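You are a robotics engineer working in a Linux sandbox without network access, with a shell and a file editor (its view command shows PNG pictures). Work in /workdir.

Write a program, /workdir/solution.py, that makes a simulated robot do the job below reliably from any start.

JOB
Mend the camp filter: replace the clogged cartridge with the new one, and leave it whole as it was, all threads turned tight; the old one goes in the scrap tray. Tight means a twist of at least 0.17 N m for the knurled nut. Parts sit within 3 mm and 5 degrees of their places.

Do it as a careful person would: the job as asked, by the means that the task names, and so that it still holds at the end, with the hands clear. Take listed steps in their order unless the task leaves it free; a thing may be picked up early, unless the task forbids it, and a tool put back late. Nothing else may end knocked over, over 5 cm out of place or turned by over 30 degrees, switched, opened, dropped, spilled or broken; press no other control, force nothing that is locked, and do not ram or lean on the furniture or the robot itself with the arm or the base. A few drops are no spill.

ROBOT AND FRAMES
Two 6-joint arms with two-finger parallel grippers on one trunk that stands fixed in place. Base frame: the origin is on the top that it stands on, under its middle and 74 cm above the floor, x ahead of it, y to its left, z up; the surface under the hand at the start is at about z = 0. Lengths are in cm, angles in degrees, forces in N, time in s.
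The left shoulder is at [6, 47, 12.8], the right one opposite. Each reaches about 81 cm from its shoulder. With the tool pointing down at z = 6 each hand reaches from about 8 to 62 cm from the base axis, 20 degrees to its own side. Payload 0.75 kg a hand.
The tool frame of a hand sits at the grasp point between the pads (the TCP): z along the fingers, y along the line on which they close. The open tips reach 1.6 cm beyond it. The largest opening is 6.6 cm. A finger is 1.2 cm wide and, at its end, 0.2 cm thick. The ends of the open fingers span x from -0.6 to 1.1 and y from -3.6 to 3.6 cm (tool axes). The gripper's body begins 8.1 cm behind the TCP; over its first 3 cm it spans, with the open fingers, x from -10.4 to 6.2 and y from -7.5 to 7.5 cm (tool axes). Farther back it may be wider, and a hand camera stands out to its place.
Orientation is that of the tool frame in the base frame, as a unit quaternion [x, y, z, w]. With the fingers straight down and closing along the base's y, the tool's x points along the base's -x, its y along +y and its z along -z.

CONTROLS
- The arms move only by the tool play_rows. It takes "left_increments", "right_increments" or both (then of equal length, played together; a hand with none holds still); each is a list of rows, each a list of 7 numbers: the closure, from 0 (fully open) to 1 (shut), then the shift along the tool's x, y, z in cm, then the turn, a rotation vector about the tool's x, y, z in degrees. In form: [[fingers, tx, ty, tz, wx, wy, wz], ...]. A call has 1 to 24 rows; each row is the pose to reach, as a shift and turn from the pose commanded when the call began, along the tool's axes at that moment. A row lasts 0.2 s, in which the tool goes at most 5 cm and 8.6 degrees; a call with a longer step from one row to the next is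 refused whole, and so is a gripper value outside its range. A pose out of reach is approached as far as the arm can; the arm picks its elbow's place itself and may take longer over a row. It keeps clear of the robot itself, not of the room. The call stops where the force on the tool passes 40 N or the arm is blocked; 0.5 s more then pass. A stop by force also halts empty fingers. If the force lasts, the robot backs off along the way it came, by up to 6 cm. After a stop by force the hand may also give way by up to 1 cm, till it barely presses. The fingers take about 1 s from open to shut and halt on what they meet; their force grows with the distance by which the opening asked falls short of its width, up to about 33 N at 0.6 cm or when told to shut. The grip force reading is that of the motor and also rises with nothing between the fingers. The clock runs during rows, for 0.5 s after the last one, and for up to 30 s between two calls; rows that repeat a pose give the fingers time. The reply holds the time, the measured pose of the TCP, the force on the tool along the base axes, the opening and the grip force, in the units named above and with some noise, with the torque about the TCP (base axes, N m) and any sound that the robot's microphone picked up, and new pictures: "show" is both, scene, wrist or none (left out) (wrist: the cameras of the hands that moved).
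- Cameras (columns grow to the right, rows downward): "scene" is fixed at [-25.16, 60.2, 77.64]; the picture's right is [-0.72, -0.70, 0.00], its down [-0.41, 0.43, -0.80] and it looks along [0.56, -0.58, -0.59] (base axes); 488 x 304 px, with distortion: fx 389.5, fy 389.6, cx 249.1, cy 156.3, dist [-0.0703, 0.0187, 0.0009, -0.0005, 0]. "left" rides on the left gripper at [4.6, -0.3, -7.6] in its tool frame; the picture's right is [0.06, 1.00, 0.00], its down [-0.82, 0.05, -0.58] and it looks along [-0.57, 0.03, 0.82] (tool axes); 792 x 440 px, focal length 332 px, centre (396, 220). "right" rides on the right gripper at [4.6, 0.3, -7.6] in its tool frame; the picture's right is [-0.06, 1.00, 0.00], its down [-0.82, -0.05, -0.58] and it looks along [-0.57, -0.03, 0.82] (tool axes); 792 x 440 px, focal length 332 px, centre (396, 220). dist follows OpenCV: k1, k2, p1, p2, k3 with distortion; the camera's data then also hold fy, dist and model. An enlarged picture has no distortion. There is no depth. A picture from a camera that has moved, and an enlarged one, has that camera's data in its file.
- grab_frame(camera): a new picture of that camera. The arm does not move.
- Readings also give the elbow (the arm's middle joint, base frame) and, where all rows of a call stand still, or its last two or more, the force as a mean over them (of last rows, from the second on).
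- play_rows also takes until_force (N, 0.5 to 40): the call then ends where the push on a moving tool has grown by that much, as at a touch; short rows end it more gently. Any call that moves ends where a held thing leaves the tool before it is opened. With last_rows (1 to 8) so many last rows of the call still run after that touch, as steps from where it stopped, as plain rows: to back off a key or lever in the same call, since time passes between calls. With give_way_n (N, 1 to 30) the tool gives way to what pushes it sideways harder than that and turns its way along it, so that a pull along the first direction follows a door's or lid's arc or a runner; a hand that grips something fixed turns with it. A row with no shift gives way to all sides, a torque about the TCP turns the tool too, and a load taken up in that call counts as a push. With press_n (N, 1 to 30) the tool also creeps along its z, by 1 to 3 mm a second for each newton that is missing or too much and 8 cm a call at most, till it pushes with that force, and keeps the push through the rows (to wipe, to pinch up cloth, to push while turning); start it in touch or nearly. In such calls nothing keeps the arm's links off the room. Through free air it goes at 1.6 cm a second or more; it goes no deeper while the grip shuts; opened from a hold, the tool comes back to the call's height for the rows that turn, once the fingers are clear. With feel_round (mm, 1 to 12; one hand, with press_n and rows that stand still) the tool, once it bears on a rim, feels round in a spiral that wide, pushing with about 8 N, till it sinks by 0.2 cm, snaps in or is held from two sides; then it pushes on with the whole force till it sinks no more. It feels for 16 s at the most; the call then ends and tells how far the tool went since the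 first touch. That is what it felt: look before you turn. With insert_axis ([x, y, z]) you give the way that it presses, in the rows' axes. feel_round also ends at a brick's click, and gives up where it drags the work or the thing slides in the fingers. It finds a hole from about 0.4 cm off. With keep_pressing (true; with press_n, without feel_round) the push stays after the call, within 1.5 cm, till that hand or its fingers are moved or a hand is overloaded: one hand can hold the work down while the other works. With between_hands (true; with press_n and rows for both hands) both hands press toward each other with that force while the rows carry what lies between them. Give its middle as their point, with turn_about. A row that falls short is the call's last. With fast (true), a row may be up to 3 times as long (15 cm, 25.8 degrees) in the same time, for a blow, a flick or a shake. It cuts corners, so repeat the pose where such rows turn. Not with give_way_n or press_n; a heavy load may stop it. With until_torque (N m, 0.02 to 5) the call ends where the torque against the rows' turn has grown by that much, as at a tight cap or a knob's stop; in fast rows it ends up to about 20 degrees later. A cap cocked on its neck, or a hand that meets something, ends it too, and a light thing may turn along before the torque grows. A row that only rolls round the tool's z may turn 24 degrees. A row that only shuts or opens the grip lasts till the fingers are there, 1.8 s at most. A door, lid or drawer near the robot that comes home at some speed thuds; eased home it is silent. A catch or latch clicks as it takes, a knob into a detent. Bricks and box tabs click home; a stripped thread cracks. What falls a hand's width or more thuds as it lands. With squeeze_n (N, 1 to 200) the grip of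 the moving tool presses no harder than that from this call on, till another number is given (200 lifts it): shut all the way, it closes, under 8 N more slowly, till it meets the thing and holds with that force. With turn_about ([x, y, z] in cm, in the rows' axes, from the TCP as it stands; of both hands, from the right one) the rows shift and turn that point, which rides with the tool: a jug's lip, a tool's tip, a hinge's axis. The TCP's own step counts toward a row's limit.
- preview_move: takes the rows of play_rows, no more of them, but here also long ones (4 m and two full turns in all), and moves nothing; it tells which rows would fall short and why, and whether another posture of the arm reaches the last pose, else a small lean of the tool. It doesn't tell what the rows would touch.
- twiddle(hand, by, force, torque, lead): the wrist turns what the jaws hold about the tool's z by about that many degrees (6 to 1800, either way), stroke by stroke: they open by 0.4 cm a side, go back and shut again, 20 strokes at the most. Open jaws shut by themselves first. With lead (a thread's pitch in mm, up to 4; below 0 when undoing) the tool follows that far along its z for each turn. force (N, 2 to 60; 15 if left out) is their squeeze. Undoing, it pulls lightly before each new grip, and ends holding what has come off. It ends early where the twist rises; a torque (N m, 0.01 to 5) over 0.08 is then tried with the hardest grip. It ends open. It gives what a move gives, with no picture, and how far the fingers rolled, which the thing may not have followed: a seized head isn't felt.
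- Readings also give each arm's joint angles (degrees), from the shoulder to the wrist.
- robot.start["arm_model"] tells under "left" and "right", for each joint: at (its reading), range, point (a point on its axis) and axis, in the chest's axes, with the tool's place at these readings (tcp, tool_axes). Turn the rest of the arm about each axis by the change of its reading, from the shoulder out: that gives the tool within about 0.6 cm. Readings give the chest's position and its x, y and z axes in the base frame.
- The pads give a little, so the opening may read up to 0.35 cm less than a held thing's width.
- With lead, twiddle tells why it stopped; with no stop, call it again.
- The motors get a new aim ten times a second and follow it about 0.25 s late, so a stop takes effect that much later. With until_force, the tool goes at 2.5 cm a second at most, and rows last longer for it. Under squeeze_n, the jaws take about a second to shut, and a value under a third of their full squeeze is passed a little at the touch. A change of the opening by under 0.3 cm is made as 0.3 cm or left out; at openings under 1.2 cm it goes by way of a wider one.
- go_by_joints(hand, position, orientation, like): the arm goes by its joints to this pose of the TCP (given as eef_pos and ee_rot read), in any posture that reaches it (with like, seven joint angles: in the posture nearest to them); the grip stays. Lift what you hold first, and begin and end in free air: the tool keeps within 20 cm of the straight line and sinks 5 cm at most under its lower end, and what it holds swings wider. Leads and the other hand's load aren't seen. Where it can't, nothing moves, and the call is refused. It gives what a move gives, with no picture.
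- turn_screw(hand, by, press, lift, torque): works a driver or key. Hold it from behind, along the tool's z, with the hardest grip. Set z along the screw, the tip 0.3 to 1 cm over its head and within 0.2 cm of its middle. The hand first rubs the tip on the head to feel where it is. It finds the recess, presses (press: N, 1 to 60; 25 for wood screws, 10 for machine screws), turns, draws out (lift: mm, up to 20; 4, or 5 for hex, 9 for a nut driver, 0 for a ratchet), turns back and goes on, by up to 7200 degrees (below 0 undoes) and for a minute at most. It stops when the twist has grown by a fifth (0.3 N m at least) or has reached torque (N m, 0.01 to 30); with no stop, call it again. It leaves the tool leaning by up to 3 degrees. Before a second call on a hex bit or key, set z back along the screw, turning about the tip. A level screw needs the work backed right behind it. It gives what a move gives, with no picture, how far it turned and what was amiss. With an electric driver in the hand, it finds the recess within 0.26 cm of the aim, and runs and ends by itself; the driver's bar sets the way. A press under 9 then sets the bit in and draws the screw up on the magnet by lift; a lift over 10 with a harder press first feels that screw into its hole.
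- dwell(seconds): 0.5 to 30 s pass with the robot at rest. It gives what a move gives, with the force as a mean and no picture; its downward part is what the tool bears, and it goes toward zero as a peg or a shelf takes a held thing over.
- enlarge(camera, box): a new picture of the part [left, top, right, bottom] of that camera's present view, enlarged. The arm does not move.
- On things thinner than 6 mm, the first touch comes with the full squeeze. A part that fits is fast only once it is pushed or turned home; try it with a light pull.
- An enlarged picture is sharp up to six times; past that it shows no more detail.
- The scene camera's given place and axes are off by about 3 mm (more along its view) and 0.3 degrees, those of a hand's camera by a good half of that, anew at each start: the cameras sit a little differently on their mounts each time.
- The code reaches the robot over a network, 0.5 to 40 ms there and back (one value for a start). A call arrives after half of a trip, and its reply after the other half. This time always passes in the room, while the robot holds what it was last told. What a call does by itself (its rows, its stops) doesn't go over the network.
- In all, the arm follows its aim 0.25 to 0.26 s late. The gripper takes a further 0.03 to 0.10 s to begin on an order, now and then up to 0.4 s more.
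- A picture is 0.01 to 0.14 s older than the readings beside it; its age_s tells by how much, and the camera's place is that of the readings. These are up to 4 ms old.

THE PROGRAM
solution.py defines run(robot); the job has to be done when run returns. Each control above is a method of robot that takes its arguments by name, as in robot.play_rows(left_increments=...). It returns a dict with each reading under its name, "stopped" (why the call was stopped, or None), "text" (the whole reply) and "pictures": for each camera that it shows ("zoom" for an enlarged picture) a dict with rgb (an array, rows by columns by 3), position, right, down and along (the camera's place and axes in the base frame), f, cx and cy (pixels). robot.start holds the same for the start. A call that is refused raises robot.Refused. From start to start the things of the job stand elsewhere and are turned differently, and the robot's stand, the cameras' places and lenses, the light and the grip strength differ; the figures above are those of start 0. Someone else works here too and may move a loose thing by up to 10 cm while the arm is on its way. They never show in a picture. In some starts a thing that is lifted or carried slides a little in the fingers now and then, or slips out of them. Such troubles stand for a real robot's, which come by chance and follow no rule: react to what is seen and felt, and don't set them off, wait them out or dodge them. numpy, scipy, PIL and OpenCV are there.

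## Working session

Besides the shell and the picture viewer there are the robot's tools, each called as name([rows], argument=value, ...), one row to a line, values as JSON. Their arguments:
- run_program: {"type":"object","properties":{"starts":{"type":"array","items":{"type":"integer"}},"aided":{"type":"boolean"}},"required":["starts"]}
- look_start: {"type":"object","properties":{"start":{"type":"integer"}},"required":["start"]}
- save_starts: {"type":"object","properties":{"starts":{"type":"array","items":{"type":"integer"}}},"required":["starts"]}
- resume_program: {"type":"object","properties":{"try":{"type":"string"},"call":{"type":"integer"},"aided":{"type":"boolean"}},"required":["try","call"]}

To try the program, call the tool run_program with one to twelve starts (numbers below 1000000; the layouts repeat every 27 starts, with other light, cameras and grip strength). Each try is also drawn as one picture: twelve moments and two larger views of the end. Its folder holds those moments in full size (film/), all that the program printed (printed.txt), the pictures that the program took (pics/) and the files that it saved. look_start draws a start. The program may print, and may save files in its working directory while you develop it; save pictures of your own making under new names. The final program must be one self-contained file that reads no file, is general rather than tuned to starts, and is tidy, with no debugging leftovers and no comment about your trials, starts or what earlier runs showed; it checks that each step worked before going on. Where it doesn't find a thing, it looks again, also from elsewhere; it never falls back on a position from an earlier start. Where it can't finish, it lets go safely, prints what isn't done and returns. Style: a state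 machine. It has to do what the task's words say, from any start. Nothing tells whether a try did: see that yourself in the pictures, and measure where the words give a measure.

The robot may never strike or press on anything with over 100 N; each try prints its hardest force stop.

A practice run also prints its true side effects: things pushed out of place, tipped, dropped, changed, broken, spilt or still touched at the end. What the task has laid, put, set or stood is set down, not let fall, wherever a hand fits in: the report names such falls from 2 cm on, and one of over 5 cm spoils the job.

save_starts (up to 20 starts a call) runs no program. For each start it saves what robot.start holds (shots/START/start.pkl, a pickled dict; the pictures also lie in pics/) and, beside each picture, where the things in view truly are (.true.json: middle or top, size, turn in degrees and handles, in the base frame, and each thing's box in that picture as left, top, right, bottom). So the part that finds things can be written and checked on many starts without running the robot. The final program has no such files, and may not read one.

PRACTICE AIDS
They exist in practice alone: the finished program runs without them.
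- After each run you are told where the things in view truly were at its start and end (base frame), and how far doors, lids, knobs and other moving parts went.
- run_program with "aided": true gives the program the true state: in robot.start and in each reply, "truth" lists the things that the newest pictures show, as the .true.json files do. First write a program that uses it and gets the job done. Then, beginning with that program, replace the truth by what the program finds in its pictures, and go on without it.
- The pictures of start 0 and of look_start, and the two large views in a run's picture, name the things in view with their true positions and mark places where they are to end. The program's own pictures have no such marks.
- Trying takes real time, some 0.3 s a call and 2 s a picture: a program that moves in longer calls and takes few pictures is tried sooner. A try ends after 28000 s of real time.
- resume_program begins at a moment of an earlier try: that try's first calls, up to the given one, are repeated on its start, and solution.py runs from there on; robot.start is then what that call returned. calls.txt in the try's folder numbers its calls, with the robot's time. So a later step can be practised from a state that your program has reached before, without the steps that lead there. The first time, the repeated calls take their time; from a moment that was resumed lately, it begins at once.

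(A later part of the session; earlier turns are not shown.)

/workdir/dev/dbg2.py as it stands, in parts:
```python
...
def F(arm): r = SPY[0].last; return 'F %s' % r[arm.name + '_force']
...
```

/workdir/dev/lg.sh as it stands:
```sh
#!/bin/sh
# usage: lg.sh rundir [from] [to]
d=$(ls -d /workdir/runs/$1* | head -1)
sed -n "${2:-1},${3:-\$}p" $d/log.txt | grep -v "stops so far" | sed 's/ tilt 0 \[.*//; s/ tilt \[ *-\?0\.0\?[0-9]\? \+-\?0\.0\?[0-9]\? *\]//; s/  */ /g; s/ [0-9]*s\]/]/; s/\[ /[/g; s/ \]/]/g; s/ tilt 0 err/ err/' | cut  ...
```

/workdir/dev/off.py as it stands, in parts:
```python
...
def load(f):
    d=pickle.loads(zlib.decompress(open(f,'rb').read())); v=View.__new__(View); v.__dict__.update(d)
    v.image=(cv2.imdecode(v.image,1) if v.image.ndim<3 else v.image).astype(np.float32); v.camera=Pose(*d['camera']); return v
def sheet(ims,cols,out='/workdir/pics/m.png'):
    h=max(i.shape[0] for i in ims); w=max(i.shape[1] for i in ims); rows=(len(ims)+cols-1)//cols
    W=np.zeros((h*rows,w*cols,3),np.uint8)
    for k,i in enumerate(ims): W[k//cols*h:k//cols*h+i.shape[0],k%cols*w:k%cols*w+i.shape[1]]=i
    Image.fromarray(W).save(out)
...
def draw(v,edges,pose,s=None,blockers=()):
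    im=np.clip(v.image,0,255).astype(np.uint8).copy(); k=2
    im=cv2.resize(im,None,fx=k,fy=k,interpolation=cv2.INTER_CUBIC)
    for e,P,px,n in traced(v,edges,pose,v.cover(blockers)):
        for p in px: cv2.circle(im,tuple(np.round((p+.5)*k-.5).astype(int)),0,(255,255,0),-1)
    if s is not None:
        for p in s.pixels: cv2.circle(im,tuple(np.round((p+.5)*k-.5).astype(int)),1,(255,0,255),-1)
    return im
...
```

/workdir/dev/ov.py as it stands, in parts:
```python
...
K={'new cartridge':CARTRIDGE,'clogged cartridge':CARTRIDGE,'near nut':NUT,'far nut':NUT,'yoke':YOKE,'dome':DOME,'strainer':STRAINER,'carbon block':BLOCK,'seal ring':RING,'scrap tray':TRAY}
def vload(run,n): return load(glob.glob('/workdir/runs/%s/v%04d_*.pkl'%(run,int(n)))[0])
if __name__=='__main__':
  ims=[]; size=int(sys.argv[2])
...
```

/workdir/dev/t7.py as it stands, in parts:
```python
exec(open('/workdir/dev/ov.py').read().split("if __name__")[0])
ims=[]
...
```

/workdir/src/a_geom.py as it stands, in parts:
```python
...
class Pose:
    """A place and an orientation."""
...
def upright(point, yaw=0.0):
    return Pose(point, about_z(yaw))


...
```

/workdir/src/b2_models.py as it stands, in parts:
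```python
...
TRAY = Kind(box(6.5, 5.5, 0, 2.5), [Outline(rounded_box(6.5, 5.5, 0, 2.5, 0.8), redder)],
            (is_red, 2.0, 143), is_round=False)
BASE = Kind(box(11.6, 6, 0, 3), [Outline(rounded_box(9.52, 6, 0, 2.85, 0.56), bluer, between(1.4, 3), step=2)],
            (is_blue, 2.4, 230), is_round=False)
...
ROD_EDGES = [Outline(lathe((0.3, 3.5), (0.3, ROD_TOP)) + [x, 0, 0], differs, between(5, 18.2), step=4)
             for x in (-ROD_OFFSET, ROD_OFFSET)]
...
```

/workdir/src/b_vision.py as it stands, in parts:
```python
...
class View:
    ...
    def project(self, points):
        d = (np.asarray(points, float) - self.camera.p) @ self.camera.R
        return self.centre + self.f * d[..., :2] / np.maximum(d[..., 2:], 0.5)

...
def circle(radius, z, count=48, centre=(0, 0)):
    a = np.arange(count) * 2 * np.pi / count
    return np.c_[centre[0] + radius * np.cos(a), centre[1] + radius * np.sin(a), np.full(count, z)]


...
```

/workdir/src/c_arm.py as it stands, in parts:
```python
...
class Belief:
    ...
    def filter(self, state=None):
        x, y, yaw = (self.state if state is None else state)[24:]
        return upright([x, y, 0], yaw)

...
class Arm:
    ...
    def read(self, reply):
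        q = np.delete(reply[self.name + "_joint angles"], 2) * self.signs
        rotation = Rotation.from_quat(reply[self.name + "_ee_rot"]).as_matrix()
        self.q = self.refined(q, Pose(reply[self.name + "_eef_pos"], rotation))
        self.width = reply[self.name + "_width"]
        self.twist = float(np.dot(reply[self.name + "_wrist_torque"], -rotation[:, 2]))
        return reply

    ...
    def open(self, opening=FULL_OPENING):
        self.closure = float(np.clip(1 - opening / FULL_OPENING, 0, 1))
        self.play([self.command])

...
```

```bash
cd /workdir; dev/lg.sh 027_start9 228 312 | cut -c1-135
```

```text
[373] sees clogged cartridge True 194/0.97 [22.54 22.03 0.43] true [23.3, 22.0, 4.7] err [-0.76 0.03 0.03]
[375] == STATE put_together 14:44:51
[375] take r new cartridge
[375] find r new cartridge
[377] sees new cartridge True 79/0.91 [12.78 -22.89 -0.16] true [13.2, -23.1, 4.3] err [-0.42 0.21 -0.16]
[377] close_on r new cartridge 94.36 0.00
[381] sees new cartridge True 169/0.95 [12.75 -22.92 -0.14] true [13.2, -23.1, 4.3] err [-0.45 0.19 -0.14]
[383] sees new cartridge True 225/0.95 [12.75 -22.94 -0.1] true [13.2, -23.1, 4.3] err [-0.45 0.17 -0.1]
[385] nod -0.14 -> -0.10 z 6.14 F [3.5, 8.7, -2.8]
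[385] settled [-0.01 0.06 -0.04] [0.43 -0.28 0.06]
[386] shut 3.96 22.4 F [1.8, 6.0, 0.7]
[388] sees new cartridge True 165/0.89 [0.65 0.04 6.32] tilt [-0.2 0.53] true [13.1, -23.3, 5.2] err [-0.4 0.21 -0.14]
[388] sees new cartridge True 138/0.75 [0.59 0.06 6.33] true [13.1, -23.3, 5.2] err [-0.41 0.23 -0.15]
[389] fit new cartridge
[390] sees new cartridge True 130/0.83 [0.65 0.04 6.31] tilt [-0.19 0.39] true [12.9, -23.4, 25.3] err [-0.41 0.19 -0.15]
[390] sees new cartridge True 126/0.82 [0.6 0.04 6.31] tilt [-0.05 -0.12] true [12.9, -23.4, 25.3] err [-0.4 0.2 -0.15]
[393] filter r True 243/0.91 F [21.63 -4.88] 89.4 err [-0.47 0.22] 0.4
[393] sees new cartridge True 156/0.90 [0.66 0.04 6.32] tilt [0.36 0.47] true [22.0, -5.0, 11.5] err [-0.49 0.18 -0.08]
[393] sees new cartridge True 135/0.78 [0.6 0.06 6.32] tilt [0.14 -0.12] true [22.0, -5.0, 11.5] err [-0.49 0.2 -0.08]
[393] line_up new cartridge 54.52 1.40 [0. 0. 0.]
[395] filter r True 215/0.93 F [21.63 -4.89] 89.4 err [-0.47 0.21] 0.4
[395] sees new cartridge True 137/0.88 [0.66 0.04 6.32] tilt [0.22 0.68] true [22.2, -5.0, 10.2] err [-0.49 0.2 -0.16]
[395] sees new cartridge True 114/0.75 [0.61 0.08 6.3] true [22.2, -5.0, 10.2] err [-0.5 0.22 -0.14]
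[397] nod -0.18 -> -0.02 z 11.70 F [4.5, 14.1, -0.8]
[398] nod -0.33 -> -0.18 z 11.88 F [4.9, 13.6, -2.5]
[400] settled [-0.05 0.01 -0.02] [0.13 0.4 0.02]
[401] nod 0.45 -> 0.58 z 11.27 F [-1.2, -5.4, 1.3]
[402] nod 0.45 -> 0.66 z 10.61 F [-1.7, -4.7, 1.5]
[404] nod 0.45 -> 0.01 z 10.02 F [-4.0, -9.7, 7.1]
[406] filter r True 208/0.90 F [21.64 -4.89] 89.5 err [-0.46 0.21] 0.5
[406] sees new cartridge True 131/0.87 [0.67 0.03 6.32] tilt [0.77 1.18] true [22.1, -5.0, 8.1] tilt 1 err [-0.47 0.18 -0.1]
[406] sees new cartridge True 113/0.77 [0.61 0.07 6.28] tilt [0.6 0.58] true [22.1, -5.0, 8.1] tilt 1 err [-0.48 0.19 -0.06]
[409] filter r True 414/0.94 F [21.64 -4.89] 89.5 err [-0.46 0.21] 0.5
[409] sees new cartridge True 83/0.81 [-0.05 0.1 4.13] true [22.1, -5.1, 8.1] err [-0.55 0.16 0.33]
[409] == STATE put_together 14:45:37
[409] take r seal ring
[409] find r seal ring
[412] sees seal ring True 45/1.00 [48.01 -47.13 -0.13] true [48.5, -47.1, 0.4] err [-0.49 -0.03 -0.13]
[412] close_on r seal ring -0.18 0.00
[416] sees seal ring True 116/1.00 [48.05 -47. -0.21] true [48.5, -47.1, 0.4] err [-0.45 0.1 -0.21]
[418] sees seal ring True 131/0.97 [48.05 -46.99 -0.17] true [48.5, -47.1, 0.4] err [-0.45 0.11 -0.17]
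[419] settled [-0.01 -0.09 -0.11] [-0.17 -0.01 0.08]
[420] shut 3.6 9.6 F [9.6, 0.1, 0.2]
[422] sees seal ring True 95/0.99 [0.08 0.01 1.87] tilt [-5.76 -0.18] true [48.6, -47.1, 1.3] err [-0.4 0.12 -0.36]
[423] fit seal ring
[424] sees seal ring True 95/0.99 [0.06 0.01 1.92] tilt [-7.22 -0.09] true [48.4, -47.1, 21.9] err [-0.31 0.09 -0.5]
[424] sees seal ring True 95/0.99 [0.08 0.01 1.89] tilt [-5.7 -0.02] true [48.4, -47.1, 21.9] err [-0.31 0.09 -0.47]
[427] filter r True 281/0.91 F [21.63 -4.9] 89.5 err [-0.47 0.2] 0.5
[427] sees seal ring True 93/0.97 [0.08 0.01 1.89] tilt [-0.55 -0.81] true [21.9, -5.2, 14.9] tilt 6 err [-0.41 0.29 -0.34]
[427] sees seal ring True 93/0.97 [0.09 0.01 1.88] true [21.9, -5.2, 14.9] tilt 6 err [-0.41 0.29 -0.32]
[427] line_up seal ring 54.51 1.60 [0. 0. 0.]
[429] filter r True 305/0.94 F [21.63 -4.9] 89.5 err [-0.47 0.2] 0.5
[429] sees seal ring True 94/0.98 [0.08 0.01 1.89] tilt [-0.44 -1.41] true [22.0, -5.0, 13.6] tilt 6 err [-0.43 0.2 -0.32]
[429] sees seal ring True 95/0.99 [0.09 0.01 1.87] tilt [-0.12 -0.34] true [22.0, -5.0, 13.6] tilt 6 err [-0.43 0.2 -0.3]
[432] settled [0.04 0.02 -0.06] [-0.09 0.26 0.17]
[433] nod 0.45 -> 0.51 z 14.04 F [0.7, -1.2, 2.7]
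[434] nod 0.45 -> 0.24 z 13.79 F [-2.8, -6.6, 4.0]
[436] nod 0.45 -> 0.01 z 13.14 F [-3.8, -9.4, 5.2]
[438] filter r True 288/0.95 F [21.61 -4.9] 89.6 err [-0.49 0.2] 0.6
[438] sees seal ring True 92/1.00 [0.43 -0.02 1.38] tilt [11.94 24.87] true [22.1, -4.9, 12.2] tilt 30 err [-0.47 0.19 -0.08]
[438] !! TROUBLE the seal ring did not go all the way down fit < put_together
[438] == STATE recover 14:46:31
[447] filter r True 81/0.84 F [21.59 -4.91] 89.6 err [-0.51 0.19] 0.6
[447] == STATE put_together 14:46:48
[447] fit seal ring
[448] sees seal ring True 91/1.00 [0.44 -0.02 1.35] tilt [2. 19.11] true [16.5, -20.2, 25.0] tilt 20 err [-0.39 0.19 -0.04]
[448] sees seal ring True 91/1.00 [0.41 -0.02 1.41] tilt [1.84 18.4] true [16.5, -20.2, 25.0] tilt 20 err [-0.38 0.22 -0.09]
[451] filter r True 187/0.90 F [21.58 -4.91] 89.5 err [-0.52 0.19] 0.5
[451] sees seal ring True 92/1.00 [0.43 -0.02 1.37] tilt [-0.26 0.02] true [22.1, -5.2, 14.9] tilt 1 err [-0.51 0.21 -0.08]
[451] sees seal ring True 91/1.00 [0.42 -0.02 1.4] tilt [-0.22 -0.36] true [22.1, -5.2, 14.9] tilt 1 err [-0.5 0.23 -0.1]
[451] line_up seal ring 54.58 1.60 [0. 0. 0.]
[453] filter r True 178/0.94 F [21.58 -4.91] 89.5 err [-0.52 0.19] 0.5
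[453] sees seal ring True 91/1.00 [0.43 -0.02 1.36] tilt [-1.18 -1.35] true [22.4, -4.8, 14.8] tilt 1 err [-0.54 0.2 -0.04]
[453] sees seal ring True 91/1.00 [0.41 -0.02 1.4] tilt [-1.28 -1.89] true [22.4, -4.8, 14.8] tilt 1 err [-0.53 0.23 -0.06]
[457] nod 1.63 -> 1.53 z 14.30 F [1.3, 1.6, 6.7]
[462] settled [0.17 -0.05 -0.26] [0.77 3.6 0.04]
[463] nod 0.45 -> 0.31 z 13.61 F [0.5, -2.6, 3.6]
[464] nod 0.45 -> 0.16 z 13.45 F [-2.3, -7.2, 3.4]
[465] nod 0.45 -> 0.01 z 13.45 F [-2.1, -6.6, 7.5]
[467] nod -0.65 -> -0.62 z 14.06 F [5.4, 10.8, -1.7]
[467] line_up seal ring 54.58 1.60 [0. 0. 0.]
[469] filter r True 168/0.87 F [21.6 -4.93] 89.3 err [-0.5 0.17] 0.3
[469] sees seal ring True 92/1.00 [0.44 -0.02 1.37] tilt [0.18 0.6] true [22.4, -5.4, 13.3] tilt 2 err [-0.57 0.2 -0.07]
[469] sees seal ring True 91/1.00 [0.42 -0.02 1.4] tilt [0.04 0.27] true [22.4, -5.4, 13.3] tilt 2 err [-0.56 0.22 -0.09]
[477] settled [0.18 -0.06 0.01] [1.35 2.46 -0.21]
```

```bash
cd /workdir; dev/lg.sh 027_start5 519 537 | cut -c1-135; cat > dev/t8.py <<'E'
exec(open('/workdir/dev/ov.py').read().split("if __name__")[0])
ims=[]
for a in sys.argv[1:]:
    run,n=a.split(':'); v=vload(run,n); F=upright([*v.filter[:2],0],v.filter[2])
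    bl=[Pose(p,R)(K[k].body) for k,(on,p,R) in v.parts.items() if K[k] not in (TRAY,)]
    im=draw(v,BASE.edges+ROD_EDGES,F,None,bl)
    for x in (-5.2,5.2):
        for r,z in ((.3,18.7),(.41,18)):
            for p in v.project(F(circle(r,z,16,centre=(x,0)))): cv2.circle(im,tuple(np.round((p+.5)*2-.5).astype(int)),1,(255,0,0),-1)
    im=cv2.resize(im[:,300:1300],None,fx=.66,fy=.66,interpolation=cv2.INTER_AREA); cv2.putText(im,a[4:],(4,14),0,.45,(255,0,255),1); ims.append(im)
sheet(ims,2)
E
python3 dev/t8.py 027_start5:683 027_start5:685 027_start2:610 027_start2:794
```

```text
[668] sees near nut True 45/1.00 [20.15 -22.55 0.1] true [20.4, -22.4, 0.9] err [-0.25 -0.15 0.05]
[668] close_on r near nut 59.90 0.00
[672] sees near nut True 120/0.75 [20.15 -22.55 0.05] true [20.4, -22.4, 0.9] err [-0.25 -0.15 -0.]
[674] sees near nut True 145/0.74 [20.13 -22.58 0.06] true [20.4, -22.4, 0.9] err [-0.27 -0.18 0.01]
[675] settled [-0.09 -0.06 -0.07] [-0.22 0.02 0.11]
[676] shut 2.22 18.3 F [-3.8, -8.2, 0.5]
[678] sees near nut True 117/0.89 [-0.05 0.03 1.87] tilt [0.69 1.13] true [20.3, -22.3, 1.8] err [-0.26 -0.19 0.05]
[678] sees near nut True 118/0.88 [-0.09 0.03 1.9] tilt [0.02 0.13] true [20.3, -22.3, 1.8] err [-0.25 -0.17 0.02]
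[679] start_nut near nut
[680] sees near nut True 81/0.71 [-0.07 0.02 1.91] tilt [0.09 1.54] true [20.2, -22.3, 21.8] err [-0.25 -0.14 0.04]
[680] sees near nut True 78/0.68 [-0.1 0.04 1.92] tilt [0.02 0.13] true [20.2, -22.3, 21.8] err [-0.25 -0.13 0.03]
[683] filter r True 66/1.00 F [36.53 -11.41] 85.2 err [-0.07 -0.21] -0.8
[683] sees near nut True 86/0.86 [-0.08 0.02 1.91] tilt [-2.58 -1.29] true [36.2, -16.3, 21.5] err [-0.09 -0.19 0.04]
[683] sees near nut True 81/0.79 [-0.18 0.03 1.98] tilt [-0.34 -0.17] true [36.2, -16.3, 21.5] err [-0.15 -0.21 -0.03]
[683] line_up near nut 195.23 0.75 [0. 0. 0.]
[685] filter r True 78/0.97 F [36.52 -11.45] 85.3 err [-0.08 -0.25] -0.7
[685] sees near nut True 83/0.85 [-0.13 0.03 1.95] tilt [-1.6 -0.31] true [36.2, -16.3, 20.4] err [-0.09 -0.18 -0.05]
[685] sees near nut True 81/0.83 [-0.18 0.02 1.99] tilt [-0.23 -0.03] true [36.2, -16.3, 20.4] err [-0.12 -0.18 -0.09]
[688] settled [0. 0.03 -0.08] [0.16 -0.56 0.05]
```

View /workdir/pics/m.png

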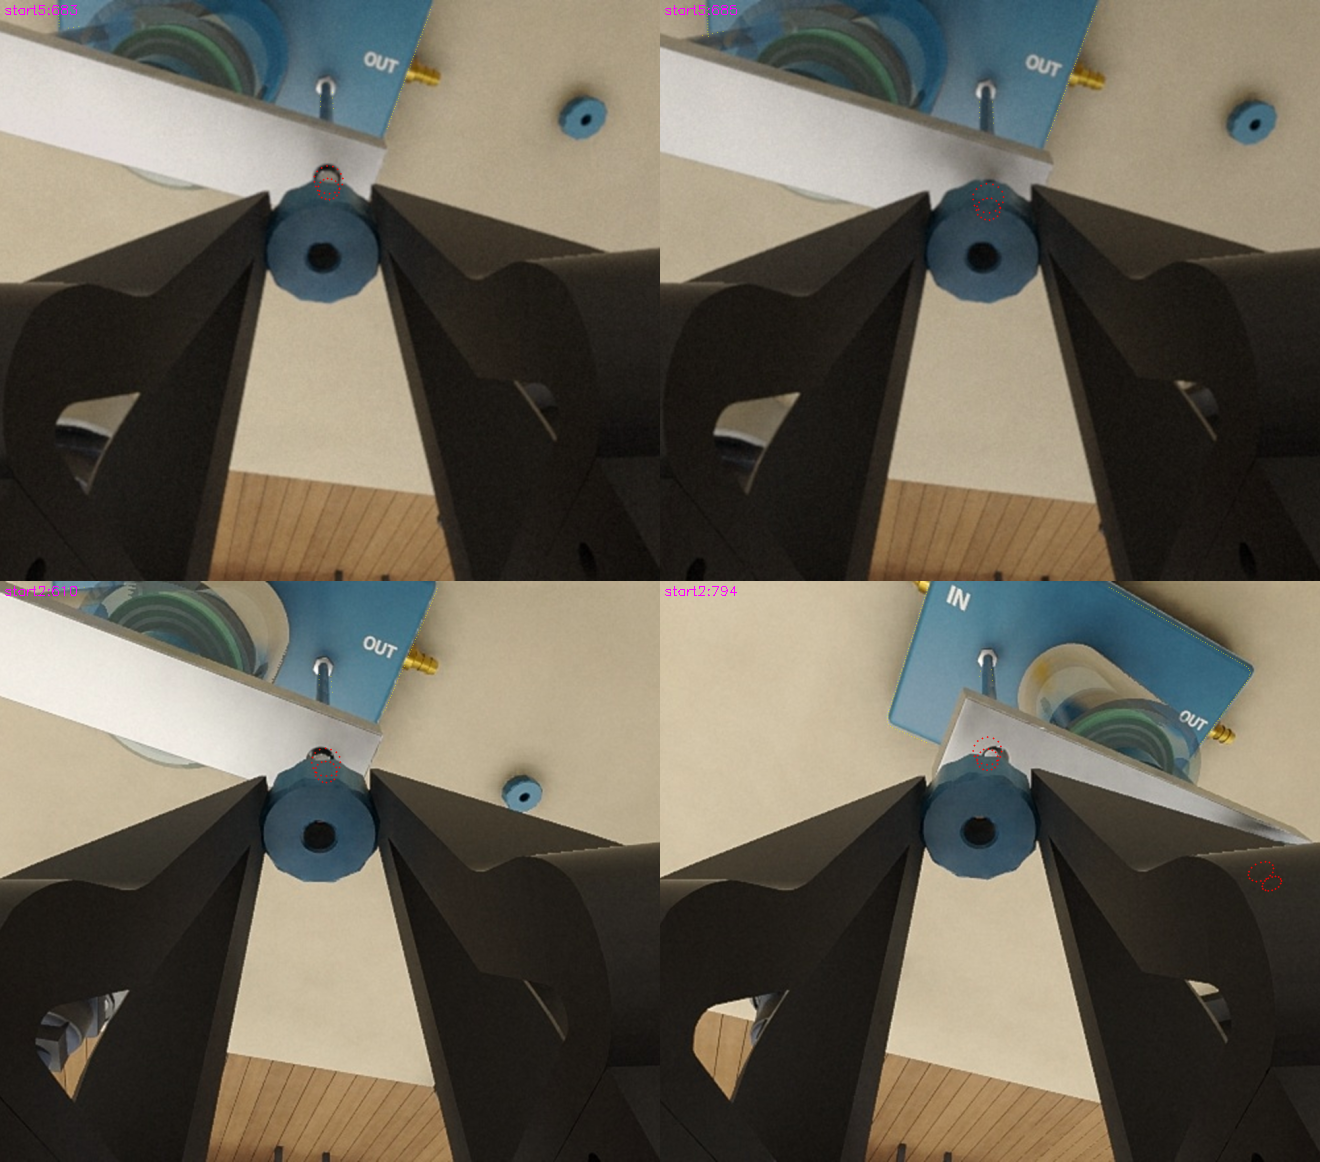

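```bash
cd /workdir; dev/lg.sh 027_start3 186 212 | cut -c1-150; echo; dev/lg.sh 027_start20 1 60 | grep -v "nod\|settled" | cut -c1-150 | head -44;  dev/lg.sh 027_start20 180 202 | cut -c1-150
```

```text
[306] set_down r seal ring [20.53 -25.44 0.] 121.00
[309] sees seal ring True 108/1.00 [0.22 0.02 1.84] tilt [0.15 -1.49] true [21.7, -25.8, 3.9] err [-1.05 0.57 -0.03]
[309] sees seal ring True 108/1.00 [0.24 0.02 1.8] tilt [-0.37 -0.18] true [21.7, -25.8, 3.9] err [-1.04 0.57 0.01]
[311] nod 0.45 -> 0.40 z 1.78 F [-4.1, -6.1, 5.1]
[312] nod 0.45 -> 0.05 z 1.73 F [-7.0, -7.1, 11.5]
[316] sees seal ring True 119/0.96 [20.66 -25.44 -0.02] true [21.6, -26.0, 0.4] err [-0.94 0.56 -0.02]
[316] == STATE take_apart 14:43:39
[316] == STATE take_out_old 14:43:39
[316] take r clogged cartridge
[316] close_on r clogged cartridge 54.57 None
[321] filter r True 375/0.95 F [25.17 -5.4] 89.6 err [-1.63 0.7] 2.6
[321] sees clogged cartridge True 81/0.82 [-0.01 0.01 3.71] true [26.8, -6.1, 8.1] err [-1.64 0.69 -0.09]
[323] filter r True 247/0.94 F [25.17 -5.39] 89.6 err [-1.63 0.71] 2.6
[323] sees clogged cartridge True 135/0.81 [-0.02 0. 3.66] true [26.8, -6.1, 8.1] err [-1.63 0.69 -0.14]
[325] settled [0.05 -0.06 -0.1] [0.17 0.01 0.23]
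[326] shut 3.96 21.7 F [3.4, 6.8, 0.7]
[328] sees clogged cartridge True 141/0.89 [0.31 0.02 6.16] tilt [0.25 0.] true [26.8, -6.2, 10.0] err [-1.62 0.69 -0.14]
[328] sees clogged cartridge True 142/0.90 [0.3 0.01 6.15] true [26.8, -6.2, 10.0] err [-1.62 0.69 -0.13]
[329] ROBOT: play_rows stopped in row 5 (right hand): the held thing left the tool; the commanded pose is now the measured one ['stopped in row 5 (rig
[329] !! TROUBLE the right arm was stopped: stopped in row 5 (right hand): the held thing left the tool; the commanded pose is now the measured one pl
[329] == STATE recover 14:43:59
[339] filter r True 148/0.83 F [25.02 -5.26] 89.6 err [-1.78 0.84] 2.6
[339] find r clogged cartridge
[341] sees clogged cartridge True 29/0.52 [25.49 -4.16 0.19] true [26.8, -6.1, 8.1] err [-1.31 1.94 -3.61]
[341] == STATE take_out_old 14:44:09
[342] == STATE scrap_old 14:44:12
[342] find l scrap tray

[0] == STATE survey 14:30:52
[18] calibrate l 
[20] filter l True 90/0.91 F [37.48 3.81] 88.8 err [0.48 -1.19] -1.2
[22] filter l True 111/0.88 F [37.06 4.59] 90.0 err [0.06 -0.41] -0.0
[24] filter l True 99/0.96 F [36.87 4.26] 89.6 err [-0.13 -0.74] -0.4
[26] filter l True 99/0.91 F [36.65 4.4] 89.6 err [-0.35 -0.6] -0.4
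[39] calibrate r 
[41] filter r True 78/0.94 F [36.45 4.41] 89.4 err [-0.55 -0.59] -0.6
[43] filter r True 176/0.93 F [36.45 4.46] 89.4 err [-0.55 -0.54] -0.6
[45] filter r True 87/0.69 F [36.26 4.64] 89.1 err [-0.74 -0.36] -0.9
[47] filter r True 80/0.75 F [36.31 4.76] 89.2 err [-0.69 -0.24] -0.8
[48] spot scrap tray True [37.51 31.72 0.18] true [38.0, 32.0, 1.3] err [-0.49 -0.28 0.13] yaw err -0.6
[48] spot new cartridge True [48.67 -16.6 0.37] true [48.8, -18.1, 4.3] err [-0.13 1.5 0.37]
[48] == STATE make_room 14:31:47
[48] take r new cartridge
[48] find r new cartridge
[50] sees new cartridge True 71/0.80 [48.13 -18.16 0.23] true [48.8, -18.1, 4.3] err [-0.66 -0.06 0.23]
[50] close_on r new cartridge 74.39 0.00
[54] sees new cartridge True 145/0.78 [48.57 -18.43 0.58] true [48.8, -18.1, 4.3] err [-0.22 -0.33 0.58]
[56] sees new cartridge True 164/0.70 [48.68 -18.55 0.66] true [48.8, -18.1, 4.3] err [-0.12 -0.45 0.66]
[58] shut 4.0 21.2 F [-17.9, -10.9, -0.5]
[60] sees new cartridge True 167/0.90 [0.24 0.14 6.22] tilt [1.77 -0.77] true [48.8, -18.2, 5.2] err [-0.22 -0.4 0.69]
[60] sees new cartridge True 125/0.67 [0.3 -0.04 6.22] tilt [0.15 0.22] true [48.8, -18.2, 5.2] err [-0.19 -0.42 0.69]
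[61] set_down r new cartridge [17.12 -12.76 0.] 72.00
[65] sees new cartridge True 160/0.87 [0.24 0.13 6.23] tilt [1.39 -1.11] true [17.3, -11.8, 7.6] tilt 1 err [-0.12 -0.86 0.24]
[65] sees new cartridge True 116/0.62 [0.29 -0.04 6.23] true [17.3, -11.8, 7.6] tilt 1 err [-0.09 -0.88 0.24]
[71] sees new cartridge True 140/0.78 [16.97 -12.48 0.2] true [17.1, -11.7, 4.3] err [-0.13 -0.78 0.2]
[71] == STATE draw_near 14:32:24
[71] slide P[36.09 -11.74 0.]
[74] filter r True 76/0.77 F [36.31 4.83] 89.2 err [-0.69 -0.17] -0.8
[78] filter r None 47/0.87 F [36.31 4.83] 89.2 err [-0.69 -0.17] -0.8
[80] filter r None 8/0.44 F [36.31 4.83] 89.2 err [-0.69 -0.17] -0.8
[93] shut 0.94 32.9 F [1.8, -5.5, 1.8]
[101] filter r True 38/0.79 F [35.4 -10.2] 83.5 err [-1.1 -0.4] -1.5
[103] filter r True 41/0.69 F [35.33 -10.06] 82.9 err [-1.17 -0.26] -2.1
[107] filter r None 51/0.85 F [35.33 -10.06] 82.9 err [-1.17 -0.26] -2.1
[109] filter r None 10/0.59 F [35.33 -10.06] 82.9 err [-1.17 -0.26] -2.1
[122] shut 0.99 33.1 F [2.0, -2.1, 0.2]
[129] filter r True 40/0.73 F [34.59 -10.74] 85.5 err [-1.41 -0.84] 2.5
[129] == STATE take_apart 14:35:41
[129] unscrew near nut
[133] filter r False 138/0.66 F [34.59 -10.74] 85.5 err [-1.41 -0.84] 2.5
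[133] filter r True 168/0.80 F [35.19 -10.43] 82.0 err [-0.81 -0.53] -1.0
[136] filter r True 176/0.76 F [34.81 -10.53] 81.8 err [-1.19 -0.63] -1.2
[417] sees yoke True 165/0.84 [0.36 -0.01 1.82] true [30.9, -8.7, 19.8] err [-0.36 -0.41 -0.09] yaw err -0.7
[418] set_down r yoke [35.34 -40.76 0.] 12.00
[421] sees yoke True 102/0.55 [1.41 -0.02 2.03] tilt [-1.75 -0.07] true [36.0, -40.6, 4.1] tilt 3 err [-1.59 -0.3 -0.32] yaw err -3.1
[421] sees yoke True 98/0.52 [1.18 -0.02 2.08] tilt [-0.18 -0.09] true [36.0, -40.6, 4.1] tilt 3 err [-1.35 -0.25 -0.37] yaw err -3.0
[423] nod 0.45 -> 0.42 z 1.92 F [-5.6, -0.9, 4.6]
[424] nod 0.45 -> 0.23 z 1.70 F [-11.9, -3.6, 9.3]
[425] nod 0.45 -> 0.00 z 1.69 F [-13.8, -3.1, 13.0]
[429] sees yoke True 142/0.72 [34.96 -40.62 -0.31] true [36.6, -40.4, 0.5] err [-1.64 -0.22 -0.31] yaw err -2.6
[429] == STATE take_apart 14:59:17
[429] take r dome
[429] close_on r dome 73.69 None
[434] filter r True 127/0.76 F [29.86 -9.33] 108.5 err [-1.04 -0.63] -1.5
[434] sees dome False 78/0.38 [0. 0. 3.] true [30.9, -8.7, 10.0] err [-1.04 -0.63 0.]
[434] !! TROUBLE the dome is not under the hand close_on < take < take_apart
[434] == STATE recover 14:59:24
[444] filter r True 101/0.57 F [29.57 -10.05] 105.4 err [-1.33 -1.35] -4.6
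[444] == STATE take_apart 14:59:32
[444] take r dome
[444] close_on r dome 70.44 None
[448] filter r False 81/0.47 F [29.57 -10.05] 105.4 err [-1.33 -1.35] -4.6
[448] filter r False 98/0.51 F [29.57 -10.05] 105.4 err [-1.33 -1.35] -4.6
[448] !! TROUBLE the filter is not where it was look_at_filter < close_on < take < take_apart
[448] == STATE recover 14:59:36
```

```bash
cd /workdir; python3 - <<'E'
import pickle,numpy as np
for s in range(40):
    d=pickle.load(open(f'shots/{s}/start.pkl','rb')); p=d['pictures']['right']
    print(s,[k for k in p if k not in('rgb','position','right','down','along','f','cx','cy')],round(p['f']),p['cx'],p['cy'],p['rgb'].shape, end=' | ' if s%2==0 else '\n')
E
grep -n "filter r" runs/027_start20/log.txt | sed -n '1,5p;12,30p' | sed 's/  */ /g' | cut -c1-190; grep "filter r" runs/027_start2/log.txt | sed -n '1,4p;20p' | sed 's/  */ /g' | cut -c1-190
```

```text
0 ['age_s'] 332 396.0 220.0 (440, 792, 3) | 1 ['age_s'] 332 396.0 220.0 (440, 792, 3)
2 ['age_s'] 332 396.0 220.0 (440, 792, 3) | 3 ['age_s'] 332 396.0 220.0 (440, 792, 3)
4 ['age_s'] 332 396.0 220.0 (440, 792, 3) | 5 ['age_s'] 332 396.0 220.0 (440, 792, 3)
6 ['age_s'] 332 396.0 220.0 (440, 792, 3) | 7 ['age_s'] 332 396.0 220.0 (440, 792, 3)
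8 ['age_s'] 332 396.0 220.0 (440, 792, 3) | 9 ['age_s'] 332 396.0 220.0 (440, 792, 3)
10 ['age_s'] 332 396.0 220.0 (440, 792, 3) | 11 ['age_s'] 332 396.0 220.0 (440, 792, 3)
12 ['age_s'] 332 396.0 220.0 (440, 792, 3) | 13 ['age_s'] 332 396.0 220.0 (440, 792, 3)
14 ['age_s'] 332 396.0 220.0 (440, 792, 3) | 15 ['age_s'] 332 396.0 220.0 (440, 792, 3)
16 ['age_s'] 332 396.0 220.0 (440, 792, 3) | 17 ['age_s'] 332 396.0 220.0 (440, 792, 3)
18 ['age_s'] 332 396.0 220.0 (440, 792, 3) | 19 ['age_s'] 332 396.0 220.0 (440, 792, 3)
20 ['age_s'] 332 396.0 220.0 (440, 792, 3) | 21 ['age_s'] 332 396.0 220.0 (440, 792, 3)
22 ['age_s'] 332 396.0 220.0 (440, 792, 3) | 23 ['age_s'] 332 396.0 220.0 (440, 792, 3)
24 ['age_s'] 332 396.0 220.0 (440, 792, 3) | 25 ['age_s'] 332 396.0 220.0 (440, 792, 3)
26 ['age_s'] 332 396.0 220.0 (440, 792, 3) | 27 ['age_s'] 332 396.0 220.0 (440, 792, 3)
28 ['age_s'] 332 396.0 220.0 (440, 792, 3) | 29 ['age_s'] 332 396.0 220.0 (440, 792, 3)
30 ['age_s'] 332 396.0 220.0 (440, 792, 3) | 31 ['age_s'] 332 396.0 220.0 (440, 792, 3)
32 ['age_s'] 332 396.0 220.0 (440, 792, 3) | 33 ['age_s'] 332 396.0 220.0 (440, 792, 3)
34 ['age_s'] 332 396.0 220.0 (440, 792, 3) | 35 ['age_s'] 332 396.0 220.0 (440, 792, 3)
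36 ['age_s'] 332 396.0 220.0 (440, 792, 3) | 37 ['age_s'] 332 396.0 220.0 (440, 792, 3)
38 ['age_s'] 332 396.0 220.0 (440, 792, 3) | 39 ['age_s'] 332 396.0 220.0 (440, 792, 3)
8:[41 41s] filter r True 78/0.94 F [36.45 4.41] 89.4 err [-0.55 -0.59] -0.6 tilt 0 [-1.71 -0.41 0.32 1.27 0.39 -4.75 -0.25 -0.16 0.25 0.12 0.1 -0.09]
9:[43 43s] filter r True 176/0.93 F [36.45 4.46] 89.4 err [-0.55 -0.54] -0.6 tilt 0 [-1.11 -1.47 1.4 0.74 0.25 -4.13 -0.25 -0.18 0.25 0.04 0.11 -0.13]
10:[45 46s] filter r True 87/0.69 F [36.26 4.64] 89.1 err [-0.74 -0.36] -0.9 tilt 0 [-0.37 -1.64 1.56 0.54 -0.36 -3.36 -0.27 -0.21 0.23 -0.12 0.31 -0.2 ]
11:[47 48s] filter r True 80/0.75 F [36.31 4.76] 89.2 err [-0.69 -0.24] -0.8 tilt 0 [-0.35 -1.51 1.35 0.45 -0.41 -3.54 -0.27 -0.21 0.23 -0.11 0.3 -0.2 ]
32:[74 83s] filter r True 76/0.77 F [36.31 4.83] 89.2 err [-0.69 -0.17] -0.8 tilt 0 [-0.4 -1.38 1.28 0.4 -0.34 -3.54 -0.27 -0.21 0.23 -0.12 0.29 -0.2 ]
51:[129 168s] filter r True 40/0.73 F [ 34.59 -10.74] 85.5 err [-1.41 -0.84] 2.5 tilt 0 [-0.41 -1.33 1.65 0.15 -0.4 -3.59 -0.27 -0.21 0.23 -0.12 0.29 -0.2 ]
54:[133 171s] filter r False 138/0.66 F [ 34.59 -10.74] 85.5 err [-1.41 -0.84] 2.5 tilt 0 [-0.41 -1.33 1.65 0.15 -0.4 -3.59 -0.27 -0.21 0.23 -0.12 0.29 -0.2 ]
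55:[133 171s] filter r True 168/0.80 F [ 35.19 -10.43] 82.0 err [-0.81 -0.53] -1.0 tilt 0 [-0.4 -1.32 1.66 0.15 -0.43 -3.6 -0.27 -0.21 0.23 -0.12 0.29 -0.2 ]
56:[136 173s] filter r True 176/0.76 F [ 34.81 -10.53] 81.8 err [-1.19 -0.63] -1.2 tilt 0 [-0.47 -0.96 1.21 0.65 0.45 -3.65 -0.27 -0.21 0.23 -0.14 0.3 -0.21]
57:[138 175s] filter r False 89/0.63 F [ 34.81 -10.53] 81.8 err [-1.19 -0.63] -1.2 tilt 0 [-0.47 -0.96 1.21 0.65 0.45 -3.65 -0.27 -0.21 0.23 -0.14 0.3 -0.21]
58:[138 175s] filter r True 93/0.64 F [ 35.28 -10.64] 82.8 err [-0.72 -0.74] -0.2 tilt 0 [-0.47 -0.92 1.18 0.61 0.47 -3.64 -0.27 -0.22 0.23 -0.16 0.3 -0.23]
59:[140 177s] filter r False 127/0.55 F [ 35.28 -10.64] 82.8 err [-0.72 -0.74] -0.2 tilt 0 [-0.47 -0.92 1.18 0.61 0.47 -3.64 -0.27 -0.22 0.23 -0.16 0.3 -0.23]
60:[140 177s] filter r True 187/0.78 F [ 34.8 -10.49] 81.3 err [-1.2 -0.59] -1.7 tilt 0 [-0.46 -0.81 1.2 0.63 0.44 -3.63 -0.27 -0.21 0.23 -0.15 0.32 -0.22]
61:[142 178s] filter r True 115/0.66 F [ 34.96 -10.58] 81.6 err [-1.04 -0.68] -1.4 tilt 0 [-0.56 -0.69 1.22 0.52 0.23 -3.78 -0.28 -0.24 0.22 -0.27 0.42 -0.28]
62:[144 180s] filter r True 101/0.65 F [ 34.9 -10.59] 81.5 err [-1.1 -0.69] -1.5 tilt 0 [-0.67 -0.64 1.12 0.62 0.34 -3.8 -0.28 -0.22 0.22 -0.21 0.43 -0.24]
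66:[156 201s] filter r True 118/0.72 F [ 34.79 -10.55] 81.5 err [-1.21 -0.65] -1.5 tilt 0 [-0.66 -0.6 1.1 0.62 0.39 -3.72 -0.28 -0.21 0.22 -0.2 0.41 -0.23]
70:[169 222s] filter r True 110/0.66 F [ 34.77 -10.51] 81.6 err [-1.23 -0.61] -1.4 tilt 0 [-0.65 -0.6 1.06 0.63 0.4 -3.71 -0.28 -0.21 0.22 -0.19 0.41 -0.23]
74:[182 243s] filter r True 117/0.70 F [ 34.64 -10.58] 80.1 err [-1.26 -0.58] -0.9 tilt 0 [-0.65 -0.62 1.08 0.64 0.36 -3.71 -0.28 -0.21 0.22 -0.19 0.42 -0.23]
78:[194 263s] filter r True 116/0.69 F [ 34.6 -10.66] 80.1 err [-1.2 -0.66] -0.9 tilt 0 [-0.65 -0.61 1.07 0.64 0.37 -3.71 -0.28 -0.21 0.22 -0.19 0.42 -0.23]
82:[206 284s] filter r True 128/0.74 F [ 34.57 -10.71] 79.9 err [-1.23 -0.71] -1.1 tilt 0 [-0.65 -0.59 1.04 0.64 0.4 -3.69 -0.28 -0.21 0.22 -0.19 0.42 -0.23]
86:[219 304s] filter r True 114/0.67 F [ 34.61 -10.63] 79.4 err [-1.19 -0.53] -0.6 tilt 0 [-0.65 -0.61 1.04 0.65 0.37 -3.7 -0.28 -0.21 0.22 -0.19 0.42 -0.23]
91:[232 326s] filter r True 113/0.66 F [ 34.61 -10.61] 79.3 err [-1.19 -0.51] -0.7 tilt 0 [-0.65 -0.62 1.04 0.66 0.36 -3.7 -0.28 -0.21 0.22 -0.19 0.42 -0.23]
106:[260 367s] filter r True 69/0.66 F [ 34.63 -10.56] 79.5 err [-1.17 -0.46] -0.5 tilt 0 [-0.41 -0.73 0.96 0.85 0.25 -3.29 -0.28 -0.21 0.22 -0.21 0.4 -0.24]
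107:[263 370s] filter r True 69/0.66 F [ 34.62 -10.57] 79.4 err [-1.18 -0.47] -0.6 tilt 0 [-0.4 -0.76 1.01 0.84 0.25 -3.3 -0.28 -0.21 0.22 -0.21 0.4 -0.24]
[41 40s] filter r True 104/0.88 F [33.3 4.56] 90.9 err [ 1.3 -0.44] 0.9 tilt 0 [-0.59 0. -0.26 0.25 -3.06 -1.72 -0.13 -0.01 0.19 -0.01 0.06 0.15]
[43 42s] filter r True 189/1.00 F [33.22 4.62] 90.8 err [ 1.22 -0.38] 0.8 tilt 0 [-0.3 -0.45 0.42 0.12 -3.43 -1.48 -0.13 -0.01 0.19 -0.02 0.05 0.14]
[45 44s] filter r True 119/0.94 F [33.07 4.69] 90.6 err [ 1.07 -0.31] 0.6 tilt 0 [ 0.1 -0.38 0.24 0.06 -3.51 -0.91 -0.15 -0.03 0.18 -0.11 0.16 0.1 ]
[47 46s] filter r True 80/0.96 F [33.07 4.76] 90.6 err [ 1.07 -0.24] 0.6 tilt 0 [ 0.15 -0.41 0.22 0.05 -3.56 -0.92 -0.14 -0.02 0.18 -0.1 0.15 0.11]
[148 187s] filter r True 157/0.98 F [33.46 -9.26] 86.5 err [1.16 0.14] 0.5 tilt 0 [ 0.03 0.04 0.12 0.1 -3.99 -1.15 -0.17 -0.02 0.17 -0.18 0.31 0.08]
```

```bash
cd /workdir; python3 dev/t8.py 027_start20:45 027_start20:138 027_start20:140 027_start20:434
```

```text
(no output)
```

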